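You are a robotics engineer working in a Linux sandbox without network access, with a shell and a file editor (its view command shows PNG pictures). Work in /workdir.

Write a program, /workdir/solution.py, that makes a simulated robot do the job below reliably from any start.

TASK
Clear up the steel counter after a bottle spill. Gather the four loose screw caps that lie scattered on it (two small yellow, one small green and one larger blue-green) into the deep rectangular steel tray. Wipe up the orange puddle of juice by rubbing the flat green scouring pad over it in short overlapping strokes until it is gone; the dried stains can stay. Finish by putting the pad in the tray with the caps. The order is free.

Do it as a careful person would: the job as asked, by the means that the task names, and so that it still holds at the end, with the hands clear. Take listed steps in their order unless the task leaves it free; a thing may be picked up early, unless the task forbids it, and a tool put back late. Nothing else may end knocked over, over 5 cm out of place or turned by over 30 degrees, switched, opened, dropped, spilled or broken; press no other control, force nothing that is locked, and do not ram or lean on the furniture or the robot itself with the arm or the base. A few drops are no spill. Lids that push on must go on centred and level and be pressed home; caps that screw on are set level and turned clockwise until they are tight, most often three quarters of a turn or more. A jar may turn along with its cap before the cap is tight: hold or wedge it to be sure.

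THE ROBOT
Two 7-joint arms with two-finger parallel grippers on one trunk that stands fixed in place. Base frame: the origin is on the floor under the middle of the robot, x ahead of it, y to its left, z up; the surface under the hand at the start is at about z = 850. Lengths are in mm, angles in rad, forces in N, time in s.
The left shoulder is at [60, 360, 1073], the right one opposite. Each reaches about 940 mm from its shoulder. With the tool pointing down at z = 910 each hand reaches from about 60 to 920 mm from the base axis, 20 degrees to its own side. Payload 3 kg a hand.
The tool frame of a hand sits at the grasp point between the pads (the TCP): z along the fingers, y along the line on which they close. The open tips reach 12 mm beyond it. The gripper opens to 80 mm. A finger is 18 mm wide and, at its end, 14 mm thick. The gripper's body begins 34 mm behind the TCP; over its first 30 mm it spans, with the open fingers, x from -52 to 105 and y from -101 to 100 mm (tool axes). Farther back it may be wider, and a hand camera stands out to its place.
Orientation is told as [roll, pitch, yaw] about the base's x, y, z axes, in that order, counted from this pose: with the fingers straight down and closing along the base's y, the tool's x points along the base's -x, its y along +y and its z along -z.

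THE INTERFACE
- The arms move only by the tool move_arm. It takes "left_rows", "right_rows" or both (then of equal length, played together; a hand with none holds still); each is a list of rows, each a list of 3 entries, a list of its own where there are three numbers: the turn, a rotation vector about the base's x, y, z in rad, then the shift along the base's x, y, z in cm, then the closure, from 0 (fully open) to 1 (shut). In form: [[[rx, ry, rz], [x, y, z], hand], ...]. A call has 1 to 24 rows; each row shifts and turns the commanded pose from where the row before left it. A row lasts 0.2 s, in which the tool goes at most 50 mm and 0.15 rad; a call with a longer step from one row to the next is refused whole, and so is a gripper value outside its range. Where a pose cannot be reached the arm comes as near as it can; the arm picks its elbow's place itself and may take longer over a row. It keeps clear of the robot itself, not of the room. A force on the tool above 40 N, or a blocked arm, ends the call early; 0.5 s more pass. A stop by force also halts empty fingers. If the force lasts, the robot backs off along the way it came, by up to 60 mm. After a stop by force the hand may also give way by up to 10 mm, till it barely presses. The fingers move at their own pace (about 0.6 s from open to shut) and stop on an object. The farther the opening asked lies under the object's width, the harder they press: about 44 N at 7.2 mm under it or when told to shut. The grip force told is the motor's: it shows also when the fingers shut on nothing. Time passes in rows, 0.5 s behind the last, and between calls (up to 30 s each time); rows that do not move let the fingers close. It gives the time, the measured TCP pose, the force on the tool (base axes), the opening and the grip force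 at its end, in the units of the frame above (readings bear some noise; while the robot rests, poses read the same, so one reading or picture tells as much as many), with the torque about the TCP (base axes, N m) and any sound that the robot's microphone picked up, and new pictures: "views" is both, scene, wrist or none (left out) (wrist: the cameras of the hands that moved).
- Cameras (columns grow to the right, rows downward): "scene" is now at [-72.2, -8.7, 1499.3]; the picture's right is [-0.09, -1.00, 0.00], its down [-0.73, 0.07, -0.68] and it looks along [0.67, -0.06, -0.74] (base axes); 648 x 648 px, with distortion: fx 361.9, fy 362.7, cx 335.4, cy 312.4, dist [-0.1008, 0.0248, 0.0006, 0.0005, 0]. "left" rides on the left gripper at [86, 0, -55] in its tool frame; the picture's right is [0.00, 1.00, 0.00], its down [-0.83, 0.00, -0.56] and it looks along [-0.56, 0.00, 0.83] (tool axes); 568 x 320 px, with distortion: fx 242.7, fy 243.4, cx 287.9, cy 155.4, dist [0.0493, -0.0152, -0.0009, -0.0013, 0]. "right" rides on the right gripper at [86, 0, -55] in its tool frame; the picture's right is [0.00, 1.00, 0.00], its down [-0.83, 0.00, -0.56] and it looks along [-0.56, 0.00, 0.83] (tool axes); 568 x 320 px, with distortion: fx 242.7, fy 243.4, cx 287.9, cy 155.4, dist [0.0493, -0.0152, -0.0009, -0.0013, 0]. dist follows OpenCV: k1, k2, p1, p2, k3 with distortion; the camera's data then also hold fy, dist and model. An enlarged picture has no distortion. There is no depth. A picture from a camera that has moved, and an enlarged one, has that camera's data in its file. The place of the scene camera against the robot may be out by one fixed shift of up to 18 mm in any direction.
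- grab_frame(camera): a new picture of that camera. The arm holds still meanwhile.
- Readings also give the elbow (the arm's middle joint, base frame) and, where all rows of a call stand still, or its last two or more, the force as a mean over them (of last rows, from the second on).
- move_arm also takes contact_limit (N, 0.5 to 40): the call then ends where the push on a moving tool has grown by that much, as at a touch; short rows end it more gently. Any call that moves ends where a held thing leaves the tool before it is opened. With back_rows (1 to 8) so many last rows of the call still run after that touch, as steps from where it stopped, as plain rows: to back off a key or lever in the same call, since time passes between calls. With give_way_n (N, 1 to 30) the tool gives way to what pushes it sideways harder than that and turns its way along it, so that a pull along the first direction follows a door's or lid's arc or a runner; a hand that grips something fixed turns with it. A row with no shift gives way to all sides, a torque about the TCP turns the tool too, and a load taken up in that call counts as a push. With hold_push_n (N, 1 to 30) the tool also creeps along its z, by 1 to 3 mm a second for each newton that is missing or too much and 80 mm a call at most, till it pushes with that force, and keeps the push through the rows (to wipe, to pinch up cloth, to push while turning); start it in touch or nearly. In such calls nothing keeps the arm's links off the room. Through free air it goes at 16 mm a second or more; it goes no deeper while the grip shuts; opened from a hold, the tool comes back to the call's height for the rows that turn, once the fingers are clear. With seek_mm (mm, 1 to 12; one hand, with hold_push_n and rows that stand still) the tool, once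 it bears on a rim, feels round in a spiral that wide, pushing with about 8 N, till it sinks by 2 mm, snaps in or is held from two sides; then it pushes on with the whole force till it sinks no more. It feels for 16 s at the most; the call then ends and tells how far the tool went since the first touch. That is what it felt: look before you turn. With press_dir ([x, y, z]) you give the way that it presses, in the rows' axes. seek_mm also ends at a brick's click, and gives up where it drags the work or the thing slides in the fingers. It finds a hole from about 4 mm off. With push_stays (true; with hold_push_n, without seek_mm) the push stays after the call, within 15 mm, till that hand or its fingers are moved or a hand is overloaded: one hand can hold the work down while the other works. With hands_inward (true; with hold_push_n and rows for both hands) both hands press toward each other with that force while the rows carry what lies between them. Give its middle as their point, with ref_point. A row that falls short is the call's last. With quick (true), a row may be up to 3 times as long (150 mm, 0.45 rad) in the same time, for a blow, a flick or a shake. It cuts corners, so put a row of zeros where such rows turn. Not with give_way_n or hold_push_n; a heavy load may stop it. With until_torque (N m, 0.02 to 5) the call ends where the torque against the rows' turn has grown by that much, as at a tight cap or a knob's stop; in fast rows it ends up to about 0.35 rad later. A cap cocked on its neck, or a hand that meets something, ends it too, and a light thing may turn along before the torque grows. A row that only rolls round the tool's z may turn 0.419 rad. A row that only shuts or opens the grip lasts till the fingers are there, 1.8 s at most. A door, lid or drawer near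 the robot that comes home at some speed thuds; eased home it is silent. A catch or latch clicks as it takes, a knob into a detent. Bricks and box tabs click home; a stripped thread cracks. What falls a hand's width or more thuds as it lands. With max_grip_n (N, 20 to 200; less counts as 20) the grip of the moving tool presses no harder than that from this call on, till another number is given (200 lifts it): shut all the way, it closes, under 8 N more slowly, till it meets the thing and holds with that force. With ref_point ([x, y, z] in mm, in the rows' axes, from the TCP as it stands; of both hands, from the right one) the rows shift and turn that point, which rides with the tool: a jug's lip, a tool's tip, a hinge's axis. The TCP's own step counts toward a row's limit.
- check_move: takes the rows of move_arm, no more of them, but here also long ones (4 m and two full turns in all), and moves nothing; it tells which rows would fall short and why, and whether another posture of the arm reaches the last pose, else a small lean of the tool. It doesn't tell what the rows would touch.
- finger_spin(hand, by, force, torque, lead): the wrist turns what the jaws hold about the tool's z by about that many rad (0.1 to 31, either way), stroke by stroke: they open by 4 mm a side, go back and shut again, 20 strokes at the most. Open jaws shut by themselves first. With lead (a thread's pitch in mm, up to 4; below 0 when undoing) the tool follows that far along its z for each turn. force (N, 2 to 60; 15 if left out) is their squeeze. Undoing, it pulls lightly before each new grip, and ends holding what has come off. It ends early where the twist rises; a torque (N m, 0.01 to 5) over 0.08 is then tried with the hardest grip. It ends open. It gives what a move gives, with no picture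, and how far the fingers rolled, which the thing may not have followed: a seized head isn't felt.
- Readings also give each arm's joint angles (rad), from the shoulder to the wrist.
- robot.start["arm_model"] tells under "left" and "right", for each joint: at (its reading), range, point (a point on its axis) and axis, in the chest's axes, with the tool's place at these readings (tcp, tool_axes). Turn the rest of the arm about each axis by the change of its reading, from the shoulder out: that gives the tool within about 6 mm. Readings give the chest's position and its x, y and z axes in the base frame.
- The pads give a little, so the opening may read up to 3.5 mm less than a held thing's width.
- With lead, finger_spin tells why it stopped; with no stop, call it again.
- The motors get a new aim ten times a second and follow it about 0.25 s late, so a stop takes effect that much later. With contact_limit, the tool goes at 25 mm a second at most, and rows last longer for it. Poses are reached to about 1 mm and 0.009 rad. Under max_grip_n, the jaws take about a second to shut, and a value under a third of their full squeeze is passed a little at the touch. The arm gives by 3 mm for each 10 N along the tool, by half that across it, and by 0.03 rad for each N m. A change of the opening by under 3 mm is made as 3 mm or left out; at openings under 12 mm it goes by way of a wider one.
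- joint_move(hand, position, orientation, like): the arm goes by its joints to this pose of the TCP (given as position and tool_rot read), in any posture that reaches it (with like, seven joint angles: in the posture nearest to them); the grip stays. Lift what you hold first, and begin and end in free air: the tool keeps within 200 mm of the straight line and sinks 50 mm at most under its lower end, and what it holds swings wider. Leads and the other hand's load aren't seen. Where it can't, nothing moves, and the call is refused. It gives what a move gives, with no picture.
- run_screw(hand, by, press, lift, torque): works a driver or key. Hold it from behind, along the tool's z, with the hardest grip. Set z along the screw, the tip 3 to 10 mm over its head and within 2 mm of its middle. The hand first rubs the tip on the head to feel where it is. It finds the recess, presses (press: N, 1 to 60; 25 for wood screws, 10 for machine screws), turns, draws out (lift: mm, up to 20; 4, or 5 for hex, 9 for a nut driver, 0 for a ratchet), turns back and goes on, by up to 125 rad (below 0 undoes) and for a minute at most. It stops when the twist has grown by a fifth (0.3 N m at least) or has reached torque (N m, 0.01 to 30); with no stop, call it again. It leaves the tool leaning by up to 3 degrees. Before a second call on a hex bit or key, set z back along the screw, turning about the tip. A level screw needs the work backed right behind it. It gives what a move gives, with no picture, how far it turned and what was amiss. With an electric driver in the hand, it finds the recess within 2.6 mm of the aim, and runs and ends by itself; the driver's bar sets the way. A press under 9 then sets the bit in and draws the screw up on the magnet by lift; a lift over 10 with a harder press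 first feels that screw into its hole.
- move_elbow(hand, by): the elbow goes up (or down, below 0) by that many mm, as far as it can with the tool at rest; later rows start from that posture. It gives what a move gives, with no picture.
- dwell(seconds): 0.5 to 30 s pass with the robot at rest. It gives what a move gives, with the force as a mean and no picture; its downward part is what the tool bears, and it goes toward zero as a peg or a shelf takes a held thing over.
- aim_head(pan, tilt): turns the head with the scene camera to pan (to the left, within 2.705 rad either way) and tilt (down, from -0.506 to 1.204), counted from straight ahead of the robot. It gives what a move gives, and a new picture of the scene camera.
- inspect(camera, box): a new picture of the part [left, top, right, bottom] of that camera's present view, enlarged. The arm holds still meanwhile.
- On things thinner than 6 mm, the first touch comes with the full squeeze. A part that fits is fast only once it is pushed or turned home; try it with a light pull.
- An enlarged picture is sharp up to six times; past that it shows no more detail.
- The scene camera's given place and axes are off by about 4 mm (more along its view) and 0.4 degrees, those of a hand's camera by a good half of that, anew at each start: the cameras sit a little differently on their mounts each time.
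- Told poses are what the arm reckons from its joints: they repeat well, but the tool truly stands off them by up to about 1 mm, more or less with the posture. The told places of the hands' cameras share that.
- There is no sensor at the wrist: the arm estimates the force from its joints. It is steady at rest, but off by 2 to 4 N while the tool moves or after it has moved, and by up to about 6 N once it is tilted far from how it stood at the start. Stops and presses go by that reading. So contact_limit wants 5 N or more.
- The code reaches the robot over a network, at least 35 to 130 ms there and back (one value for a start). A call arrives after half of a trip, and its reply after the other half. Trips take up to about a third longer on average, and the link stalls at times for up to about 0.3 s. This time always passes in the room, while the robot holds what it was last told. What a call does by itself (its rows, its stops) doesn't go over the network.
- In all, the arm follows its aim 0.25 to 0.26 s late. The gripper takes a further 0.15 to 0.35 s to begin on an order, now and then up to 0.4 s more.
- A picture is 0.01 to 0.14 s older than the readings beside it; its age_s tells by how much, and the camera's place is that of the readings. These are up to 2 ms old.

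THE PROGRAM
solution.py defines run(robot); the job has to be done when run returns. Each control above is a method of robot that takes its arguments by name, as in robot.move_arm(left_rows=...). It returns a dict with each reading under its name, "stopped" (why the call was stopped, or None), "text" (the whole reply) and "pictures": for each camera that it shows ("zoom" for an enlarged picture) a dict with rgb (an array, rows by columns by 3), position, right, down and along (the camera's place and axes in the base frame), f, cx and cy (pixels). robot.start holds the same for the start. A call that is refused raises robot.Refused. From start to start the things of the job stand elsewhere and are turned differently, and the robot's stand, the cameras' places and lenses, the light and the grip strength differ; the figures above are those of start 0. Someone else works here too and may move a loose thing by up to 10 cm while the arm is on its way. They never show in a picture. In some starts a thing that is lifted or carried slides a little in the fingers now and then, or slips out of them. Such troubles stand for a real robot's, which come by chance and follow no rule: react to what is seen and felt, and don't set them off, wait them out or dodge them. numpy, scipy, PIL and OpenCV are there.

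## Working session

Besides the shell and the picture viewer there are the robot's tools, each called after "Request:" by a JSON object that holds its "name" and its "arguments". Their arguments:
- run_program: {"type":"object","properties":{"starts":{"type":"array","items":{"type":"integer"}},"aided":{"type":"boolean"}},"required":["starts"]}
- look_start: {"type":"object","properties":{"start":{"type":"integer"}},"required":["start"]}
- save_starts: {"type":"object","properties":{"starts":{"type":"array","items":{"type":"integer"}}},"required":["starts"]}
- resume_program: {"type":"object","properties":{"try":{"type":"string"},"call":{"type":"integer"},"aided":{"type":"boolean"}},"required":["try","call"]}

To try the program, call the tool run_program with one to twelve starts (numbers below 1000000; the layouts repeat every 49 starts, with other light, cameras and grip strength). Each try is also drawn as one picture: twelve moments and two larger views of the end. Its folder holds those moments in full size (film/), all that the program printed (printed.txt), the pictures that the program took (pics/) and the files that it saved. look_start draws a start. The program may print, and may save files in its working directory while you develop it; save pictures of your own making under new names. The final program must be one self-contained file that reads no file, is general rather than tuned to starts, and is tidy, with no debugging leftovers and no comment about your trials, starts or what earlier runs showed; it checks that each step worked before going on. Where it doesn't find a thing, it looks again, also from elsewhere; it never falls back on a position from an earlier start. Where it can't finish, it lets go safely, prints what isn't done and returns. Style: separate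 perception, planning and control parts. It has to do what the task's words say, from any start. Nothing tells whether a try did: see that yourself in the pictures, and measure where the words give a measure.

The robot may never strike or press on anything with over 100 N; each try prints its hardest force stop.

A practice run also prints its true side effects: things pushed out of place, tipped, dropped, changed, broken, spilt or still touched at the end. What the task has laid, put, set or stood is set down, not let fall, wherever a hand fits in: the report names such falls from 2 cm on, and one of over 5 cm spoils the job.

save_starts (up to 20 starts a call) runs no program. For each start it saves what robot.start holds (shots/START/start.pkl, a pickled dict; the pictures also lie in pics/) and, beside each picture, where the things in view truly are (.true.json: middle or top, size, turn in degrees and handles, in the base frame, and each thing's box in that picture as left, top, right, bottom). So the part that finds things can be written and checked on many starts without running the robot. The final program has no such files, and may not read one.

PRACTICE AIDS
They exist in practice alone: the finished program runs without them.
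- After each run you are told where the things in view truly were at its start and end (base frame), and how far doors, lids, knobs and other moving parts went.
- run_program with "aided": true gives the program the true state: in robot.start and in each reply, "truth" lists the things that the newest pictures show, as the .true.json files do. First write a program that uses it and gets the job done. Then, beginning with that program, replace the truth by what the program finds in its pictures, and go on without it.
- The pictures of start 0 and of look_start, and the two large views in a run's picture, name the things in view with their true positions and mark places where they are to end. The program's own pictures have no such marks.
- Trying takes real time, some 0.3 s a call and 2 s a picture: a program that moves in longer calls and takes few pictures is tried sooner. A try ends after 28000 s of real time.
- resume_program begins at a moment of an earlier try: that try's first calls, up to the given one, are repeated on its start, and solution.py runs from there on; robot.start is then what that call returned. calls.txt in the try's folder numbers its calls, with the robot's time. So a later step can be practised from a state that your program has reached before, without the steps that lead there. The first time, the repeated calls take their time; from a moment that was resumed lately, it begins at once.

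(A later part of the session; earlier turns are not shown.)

Request:
{"name": "run_program", "arguments": {"starts": [0,25,11], "aided": true}}

```text
start 0: the program ran to its end; ended at 111 s after 39 calls; force stops 0; side effects: none; picture: runs/005_start0/film.png
truly, at the start (base frame, mm): lid middle [341.0, 80.0, 855.0], turned -90.0 degrees; steel pan middle [515.0, -147.0, 900.0], turned 156.0 degrees; lid middle [371.0, -400.0, 855.0], turned -90.0 degrees; lid middle [471.0, -410.0, 861.0], turned -90.0 degrees; lid middle [441.0, 90.0, 855.0], turned -90.0 degrees; scouring pad middle [600.0, 170.0, 855.0]; sanitiser bottle trigger middle [945.0, -434.0, 1075.0], turned to -0.0 degrees (shut 0.0, open 20.0); side plate middle [900.0, -130.0, 1460.0], turned -113.0 degrees; mug middle [840.0, -460.0, 1497.0], turned -157.0 degrees; lid middle [931.0, -230.0, 956.0], turned -90.0 degrees; used mug middle [831.0, -370.0, 897.0], turned 110.0 degrees; hand scoop middle [801.0, -170.0, 871.0], turned -85.0 degrees; mug middle [960.0, -320.0, 1497.0], turned -122.0 degrees; soda crystals tub middle [931.0, -230.0, 904.0], turned -90.0 degrees; nail brush middle [581.0, -550.0, 867.0], turned -102.0 degrees
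truly, at the end (base frame, mm): lid middle [513.0, -195.0, 859.0], turned -140.0 degrees; steel pan middle [515.0, -147.0, 900.0], turned 156.0 degrees; lid middle [447.0, -117.0, 859.0], turned -23.0 degrees; lid middle [548.0, -114.0, 865.0], turned -111.0 degrees; lid middle [497.0, -155.0, 859.0], turned -120.0 degrees; scouring pad middle [600.0, 170.0, 855.0]; nail brush middle [581.0, -550.0, 867.0], turned -102.0 degrees
truly, parts that move: sanitiser bottle trigger turns from 0 (shut) to 20 (open) degrees: -0 at the start, -0 to -0 on the way, -0 at the end; kitchen scale tare button slides from 0 (shut) to 2 (open) mm: -0 at the start, -0 to -0 on the way, -0 at the end; fridge power switch turns from -9 (shut) to 9 (open) degrees: 9 at the start, 9 to 9 on the way, 9 at the end; fridge thermostat dial turns from -60 (shut) to 60 (open) degrees: 0 at the start, 0 to 0 on the way, 0 at the end; first fridge door turns from 0 (shut) to 105 (open) degrees: 0 at the start, 0 to 0 on the way, 0 at the end
, 900] lid[447, -117, 859] lid[548, -114, 865] lid[441, 90, 855] scour[600, 170, 855]
  # tray fit Tray[ 515.9 -149.4]156.2 1.43 1.00
  # tray check scene 0.90
  # hover yellow[439.3  95.3]0.89 Pose[439.3  95.3 863. ]y-84l0 16.58
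[138] t=90.1 l Pose[439.2  95.6 888.7]y-84l0 F=[-0.1 -1.   0.8] w=53.2 g=0.0  
      T lid[513, -195, 859] steel[515, -147, 900] lid[447, -117, 859] lid[548, -114, 865] lid[441, 90, 855] scour[600, 170, 855]
  # near yellow[440.2  93.9]0.89
[140] t=92.2 l Pose[440.1  94.4 863.1]y-84l0 F=[ 0.  -0.8  2. ] w=53.2 g=0.0 cont8.0 
[143] t=94.5 l Pose[440.2  94.4 863.1]y-84l0 F=[-0.1 -0.9  2. ] w=26.4 g=21.5 max_25.0 
      T lid[513, -195, 859] steel[515, -147, 900] lid[447, -117, 859] lid[548, -114, 865] lid[441, 90, 856] scour[600, 170, 855]
  # rest Pose[ 498.1 -150.3  864. ]y-114l0 15.30 584.64
[149] t=98.0 l Pose[ 497.5 -151.   994.2]y-114l-0 F=[ 0.1  0.2 -0.3] w=26.4 g=21.8  
      T lid[513, -195, 859] steel[515, -147, 900] lid[447, -117, 859] lid[548, -114, 865] lid[496, -155, 987] scour[600, 170, 855]
  # tray fit Tray[ 514.9 -149.6]155.9 1.49 0.71
  # tray check scene 1.10
[153] t=100.7 l Pose[ 498.4 -149.7  909.1]y-114l0 F=[ 1.9 -1.   0. ] w=26.4 g=21.4  
[158] t=104.1 l Pose[ 498.7 -150.9  866.9]y-114l0 F=[0.5 0.2 0.3] w=26.4 g=21.2 cont8.0 stopped in row 12 (left hand): the force on the tool changed by as much as was asked; the 
[160] t=105.1 l Pose[ 498.7 -150.9  866.8]y-114l0 F=[0.5 0.1 0.2] w=40.4 g=0.0  
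[162] t=106.9 l Pose[ 497.8 -150.3  995.8]y-114l0 F=[ 2.8 -1.4  0.5] w=40.4 g=0.0  
      T lid[513, -195, 859] steel[515, -147, 900] lid[447, -117, 859] lid[548, -114, 865] lid[497, -155, 859] scour[600, 170, 855]
  # placed [yellow[ 497.8 -150.8]0.92]
[168] t=111.0 l Pose[ 405.6  160.2 1179.3]y-20l-15 F=[ 0.5 -1.6  0.1] w=15.6 g=0.0  
      T lid[513, -195, 859] steel[515, -147, 900] lid[447, -117, 859] lid[548, -114, 865] lid[497, -155, 859] scour[600, 170, 855]
[168] t=111.0 r Pose[ 406.1 -460.2 1180.4]y20l-14 F=[-0.6 -1.2 -0.2] w=14.0 g=0.0  
      T lid[513, -195, 859] steel[515, -147, 900] lid[447, -117, 859] lid[548, -114, 865] lid[497, -155, 859] scour[600, 170, 855]
  # tray fit Tray[ 512.9 -151.3]156.1 1.25 0.96
  # tray fit Tray[ 516.5 -149.5]156.3 1.43 1.00
  # survey Tray[ 512.9 -151.3]156.1 stored [yellow[ 442.4 -121.9]0.87 yellow[ 493.9 -161.6]0.84 green[ 509.6 -201.9]0.84 teal[ 544.8 -118.8]0.79] loose [green[240.4  72.1]0.85] Pad[603.3 173.6]98.4/0.86 [451.6 225.5] [-12.5  -3.9   0. ]
The job is done.

start 25: the program ran to its end; ended at 117 s after 47 calls; force stops 0; side effects: none; picture: runs/005_start25/film.png
truly, at the start (base frame, mm): lid middle [317.0, 80.0, 855.0], turned -90.0 degrees; steel pan middle [430.0, -215.0, 900.0], turned -173.0 degrees; lid middle [347.0, -400.0, 855.0], turned -90.0 degrees; lid middle [447.0, -410.0, 861.0], turned -90.0 degrees; lid middle [417.0, 90.0, 855.0], turned -90.0 degrees; scouring pad middle [600.0, 170.0, 855.0]; teaspoon middle [727.0, 300.0, 857.0], turned -80.0 degrees; clear tub lid middle [877.0, 290.0, 956.0], turned -87.0 degrees; sanitiser bottle trigger middle [921.0, -433.0, 1075.0], turned to -0.0 degrees (shut 0.0, open 20.0); kitchen scale tare button middle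 [771.0, 15.0, 869.0], slid to -0.0 (shut 0.0, open 2.0)
truly, at the end (base frame, mm): lid middle [420.0, -253.0, 859.0], turned -80.0 degrees; steel pan middle [430.0, -215.0, 900.0], turned -173.0 degrees; lid middle [509.0, -194.0, 859.0], turned -180.0 degrees; lid middle [409.0, -157.0, 865.0], turned -90.0 degrees; lid middle [449.0, -227.0, 859.0], turned -80.0 degrees; scouring pad middle [600.0, 170.0, 855.0]; nail brush middle [557.0, -550.0, 867.0], turned -102.0 degrees
truly, parts that move: sanitiser bottle trigger turns from 0 (shut) to 20 (open) degrees: -0 at the start, -0 to -0 on the way, -0 at the end; kitchen scale tare button slides from 0 (shut) to 2 (open) mm: -0 at the start, -0 to -0 on the way, -0 at the end; first fridge door turns from 0 (shut) to 105 (open) degrees: 0 at the start, 0 to 0 on the way, 0 at the end; fridge power switch turns from -9 (shut) to 9 (open) degrees: 9 at the start, 9 to 9 on the way, 9 at the end; fridge thermostat dial turns from -60 (shut) to 60 (open) degrees: 0 at the start, 0 to 0 on the way, 0 at the end
.0  
      T lid[420, -253, 859] steel[430, -215, 900] lid[509, -194, 859] lid[409, -157, 865] lid[417, 90, 855] scour[600, 170, 855]
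  # tray fit Tray[ 430.8 -203.6]7.4 1.29 1.00
  # tray check scene 1.90
  # hover yellow[416.6  93.8]0.85 Pose[416.6  93.8 863. ]y-93l0 95.42
[146] t=97.0 l Pose[416.5  93.5 888.3]y-93l0 F=[-1.4 -1.3  0.9] w=53.1 g=0.1  
      T lid[420, -253, 859] steel[430, -215, 900] lid[509, -194, 859] lid[409, -157, 865] lid[417, 90, 855] scour[600, 170, 855]
  # near yellow[417.2  98.2]0.79
[147] t=99.0 l Pose[417.3  98.9 863.5]y-93l0 F=[-1.1 -1.2  2.3] w=53.1 g=0.0 cont8.0 
[151] t=101.9 l Pose[417.4  98.9 863.5]y-93l0 F=[-1.  -1.2  2.1] w=26.2 g=23.1 max_25.0 
      T lid[420, -253, 859] steel[430, -215, 900] lid[509, -194, 859] lid[409, -157, 865] lid[417, 90, 856] scour[600, 170, 855]
  # rest Pose[ 448.5 -217.3  864. ]y-83l0 23.30 607.93
[159] t=105.5 l Pose[ 447.7 -216.7  995.3]y-83l-1 F=[-1.3  0.1 -0.7] w=26.2 g=22.6  
      T lid[420, -253, 859] steel[430, -215, 900] lid[509, -194, 859] lid[409, -157, 865] lid[448, -226, 987]tilt1 scour[600, 170, 855]
  # tray fit Tray[ 428.5 -203.3]7.9 1.41 0.60
  # tray check scene 5.40
[163] t=108.1 l Pose[ 448.6 -217.2  907.9]y-83l0 F=[0.2 0.5 1.5] w=26.2 g=22.3  
[168] t=110.9 l Pose[ 449.2 -217.5  867.3]y-83l0 F=[-0.8  0.7  6.6] w=26.2 g=22.9 cont8.0 
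[171] t=112.5 l Pose[ 449.1 -217.5  867.3]y-83l0 F=[ 0.  -0.1  1.4] w=40.2 g=0.0  
[173] t=114.2 l Pose[ 448.8 -217.5  991.9]y-83l-0 F=[-0.6 -0.8 -0.6] w=40.2 g=0.1  
      T lid[420, -253, 859] steel[430, -215, 900] lid[509, -194, 859] lid[409, -157, 865] lid[449, -227, 859] scour[600, 170, 855]
  # placed [yellow[ 449.4 -223.8]0.85]
[178] t=117.2 l Pose[ 320.5  106.9 1180.2]y-20l-14 F=[-0.2 -0.2 -1.5] w=13.1 g=0.0  
      T lid[420, -253, 859] steel[430, -215, 900] lid[509, -194, 859] lid[409, -157, 865] lid[449, -227, 859] scour[600, 170, 855]
[178] t=117.2 r Pose[ 320.4 -513.2 1180. ]y20l-14 F=[-0.1 -0.4 -0.9] w=13.4 g=0.0  
      T lid[420, -253, 859] steel[430, -215, 900] lid[509, -194, 859] lid[409, -157, 865] lid[449, -227, 859] scour[600, 170, 855]
  # tray fit Tray[ 437.3 -259.8]7.9 1.00 0.92
  # tray fit Tray[ 430.7 -203.6]7.3 1.31 1.00
  # survey Tray[ 437.3 -259.8]7.9 stored [yellow[ 444.7 -221.7]0.87 green[ 416.  -247.2]0.86 yellow[ 505.3 -201.5]0.89 teal[ 406.  -166.1]0.84 yellow[ 516.8 -181.6]0.81] loose [green[245.7  89.8]0.86 teal[ 415.1 -143.7]0.77] Pad[607.2 188.1]97.7/0.86 [447.6 220.5] [ 6.3 17.9  0. ]
The job is done.

start 11: the program ran to its end; ended at 164 s after 72 calls; force stops 0; side effects: none; picture: runs/005_start11/film.png
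truly, at the start (base frame, mm): lid middle [381.0, 30.0, 855.0], turned -90.0 degrees; steel pan middle [590.0, -254.0, 900.0], turned 7.0 degrees; lid middle [411.0, -450.0, 855.0], turned -90.0 degrees; lid middle [511.0, -460.0, 861.0], turned -90.0 degrees; lid middle [481.0, 40.0, 855.0], turned -90.0 degrees; scouring pad middle [650.0, 120.0, 855.0]; nail brush middle [621.0, -600.0, 867.0], turned -102.0 degrees
truly, at the end (base frame, mm): lid middle [381.0, 30.0, 855.0], turned -90.0 degrees; steel pan middle [590.0, -254.0, 900.0], turned 7.0 degrees; lid middle [660.0, -245.0, 859.0], turned -141.0 degrees; lid middle [566.0, -213.0, 865.0], turned -90.0 degrees; lid middle [481.0, 40.0, 855.0], turned -90.0 degrees; scouring pad middle [650.0, 120.0, 855.0]; nail brush middle [621.0, -600.0, 867.0], turned -102.0 degrees; dish brush middle [631.0, -790.0, 870.0], turned -86.0 degrees
truly, parts that move: first fridge door turns from 0 (shut) to 105 (open) degrees: 0 at the start, 0 to 0 on the way, 0 at the end; kitchen scale tare button slides from 0 (shut) to 2 (open) mm: -0 at the start, -0 to -0 on the way, -0 at the end; fridge power switch turns from -9 (shut) to 9 (open) degrees: 9 at the start, 9 to 9 on the way, 9 at the end; fridge thermostat dial turns from -60 (shut) to 60 (open) degrees: 0 at the start, 0 to 0 on the way, 0 at the end
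  33.3 887.4]y-92l0 F=[-1.4 -0.2  2.6] w=52.9 g=0.1  
      T lid[381, 30, 855] steel[590, -254, 900] lid[660, -245, 859] lid[566, -213, 865] lid[481, 40, 855] scour[650, 120, 855]
  # near None
[208] t=150.4 l Pose[378.2  33.9 995.5]y-92l0 F=[-0.9  0.4  0.2] w=52.9 g=0.0  
[210] t=151.2 l Pose[379.1  32.8 994.5]y-93l-0 F=[0.1 0.4 0.6] w=52.9 g=0.1  
      T lid[381, 30, 855] steel[590, -254, 900] lid[660, -245, 859] lid[566, -213, 865] lid[481, 40, 855] scour[650, 120, 855]
  # tray fit Tray[ 585.6 -253.2]7.7 0.96 1.00
  # tray check scene 1.10
  # hover green[378.5  33.7]0.87 Pose[378.5  33.7 863. ]y-93l0 110.16
[214] t=154.5 l Pose[378.6  33.6 888.7]y-92l0 F=[-0.9  0.   3.5] w=52.9 g=0.0  
      T lid[381, 30, 855] steel[590, -254, 900] lid[660, -245, 859] lid[566, -213, 865] lid[481, 40, 855] scour[650, 120, 855]
  # near None
[215] t=156.1 l Pose[378.5  34.  994.9]y-93l-0 F=[-0.2 -0.4 -0.7] w=52.9 g=0.1  
[217] t=156.9 l Pose[378.3  33.7 995. ]y-93l-0 F=[-0.2  0.  -0.5] w=52.9 g=0.1  
      T lid[381, 30, 855] steel[590, -254, 900] lid[660, -245, 859] lid[566, -213, 865] lid[481, 40, 855] scour[650, 120, 855]
  # tray fit Tray[ 585.7 -253.2]7.7 0.96 1.00
  # tray check scene 1.10
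  # hover green[378.8  33.2]0.87 Pose[378.8  33.2 863. ]y-93l0 109.60
[221] t=160.2 l Pose[378.9  33.3 888.3]y-92l-0 F=[-1.3  0.7  1.9] w=52.9 g=0.0  
      T lid[381, 30, 855] steel[590, -254, 900] lid[660, -245, 859] lid[566, -213, 865] lid[481, 40, 855] scour[650, 120, 855]
  # near None
[223] t=161.9 l Pose[379.   33.3 995. ]y-93l0 F=[ 0.4  0.8 -0.9] w=52.9 g=0.0  
Trying again: the green cap does not keep its place.
[227] t=164.4 l Pose[ 475.8   56.6 1181. ]y-20l-14 F=[0.4 1.2 0.2] w=13.9 g=0.0  
      T lid[381, 30, 855] steel[590, -254, 900] lid[660, -245, 859] lid[566, -213, 865] lid[481, 40, 855] scour[650, 120, 855]
[227] t=164.4 r Pose[ 475.  -563.4 1180.3]y20l-14 F=[1.1 2.5 0.1] w=13.3 g=0.1  
      T lid[381, 30, 855] steel[590, -254, 900] lid[660, -245, 859] lid[566, -213, 865] lid[481, 40, 855] scour[650, 120, 855]
  # tray fit Tray[ 586.4 -254.2]7.4 1.39 0.96
  # tray fit Tray[ 585.7 -253.4]7.6 0.95 1.00
  # survey Tray[ 586.4 -254.2]7.4 stored [yellow[ 657.8 -248.7]0.89 teal[ 562.7 -215.2]0.52] loose [yellow[475.8  38.5]0.89 green[377.4  28.2]0.71 green[274.   45.7]0.86] Pad[650.8 140.7]98.2/0.82 [495.3 182.2] [-26.7   4.8   0. ]
Not done: a yellow cap is not in the tray; a green cap is not in the tray; the puddle is not wiped up; the pad is not in the tray.
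```

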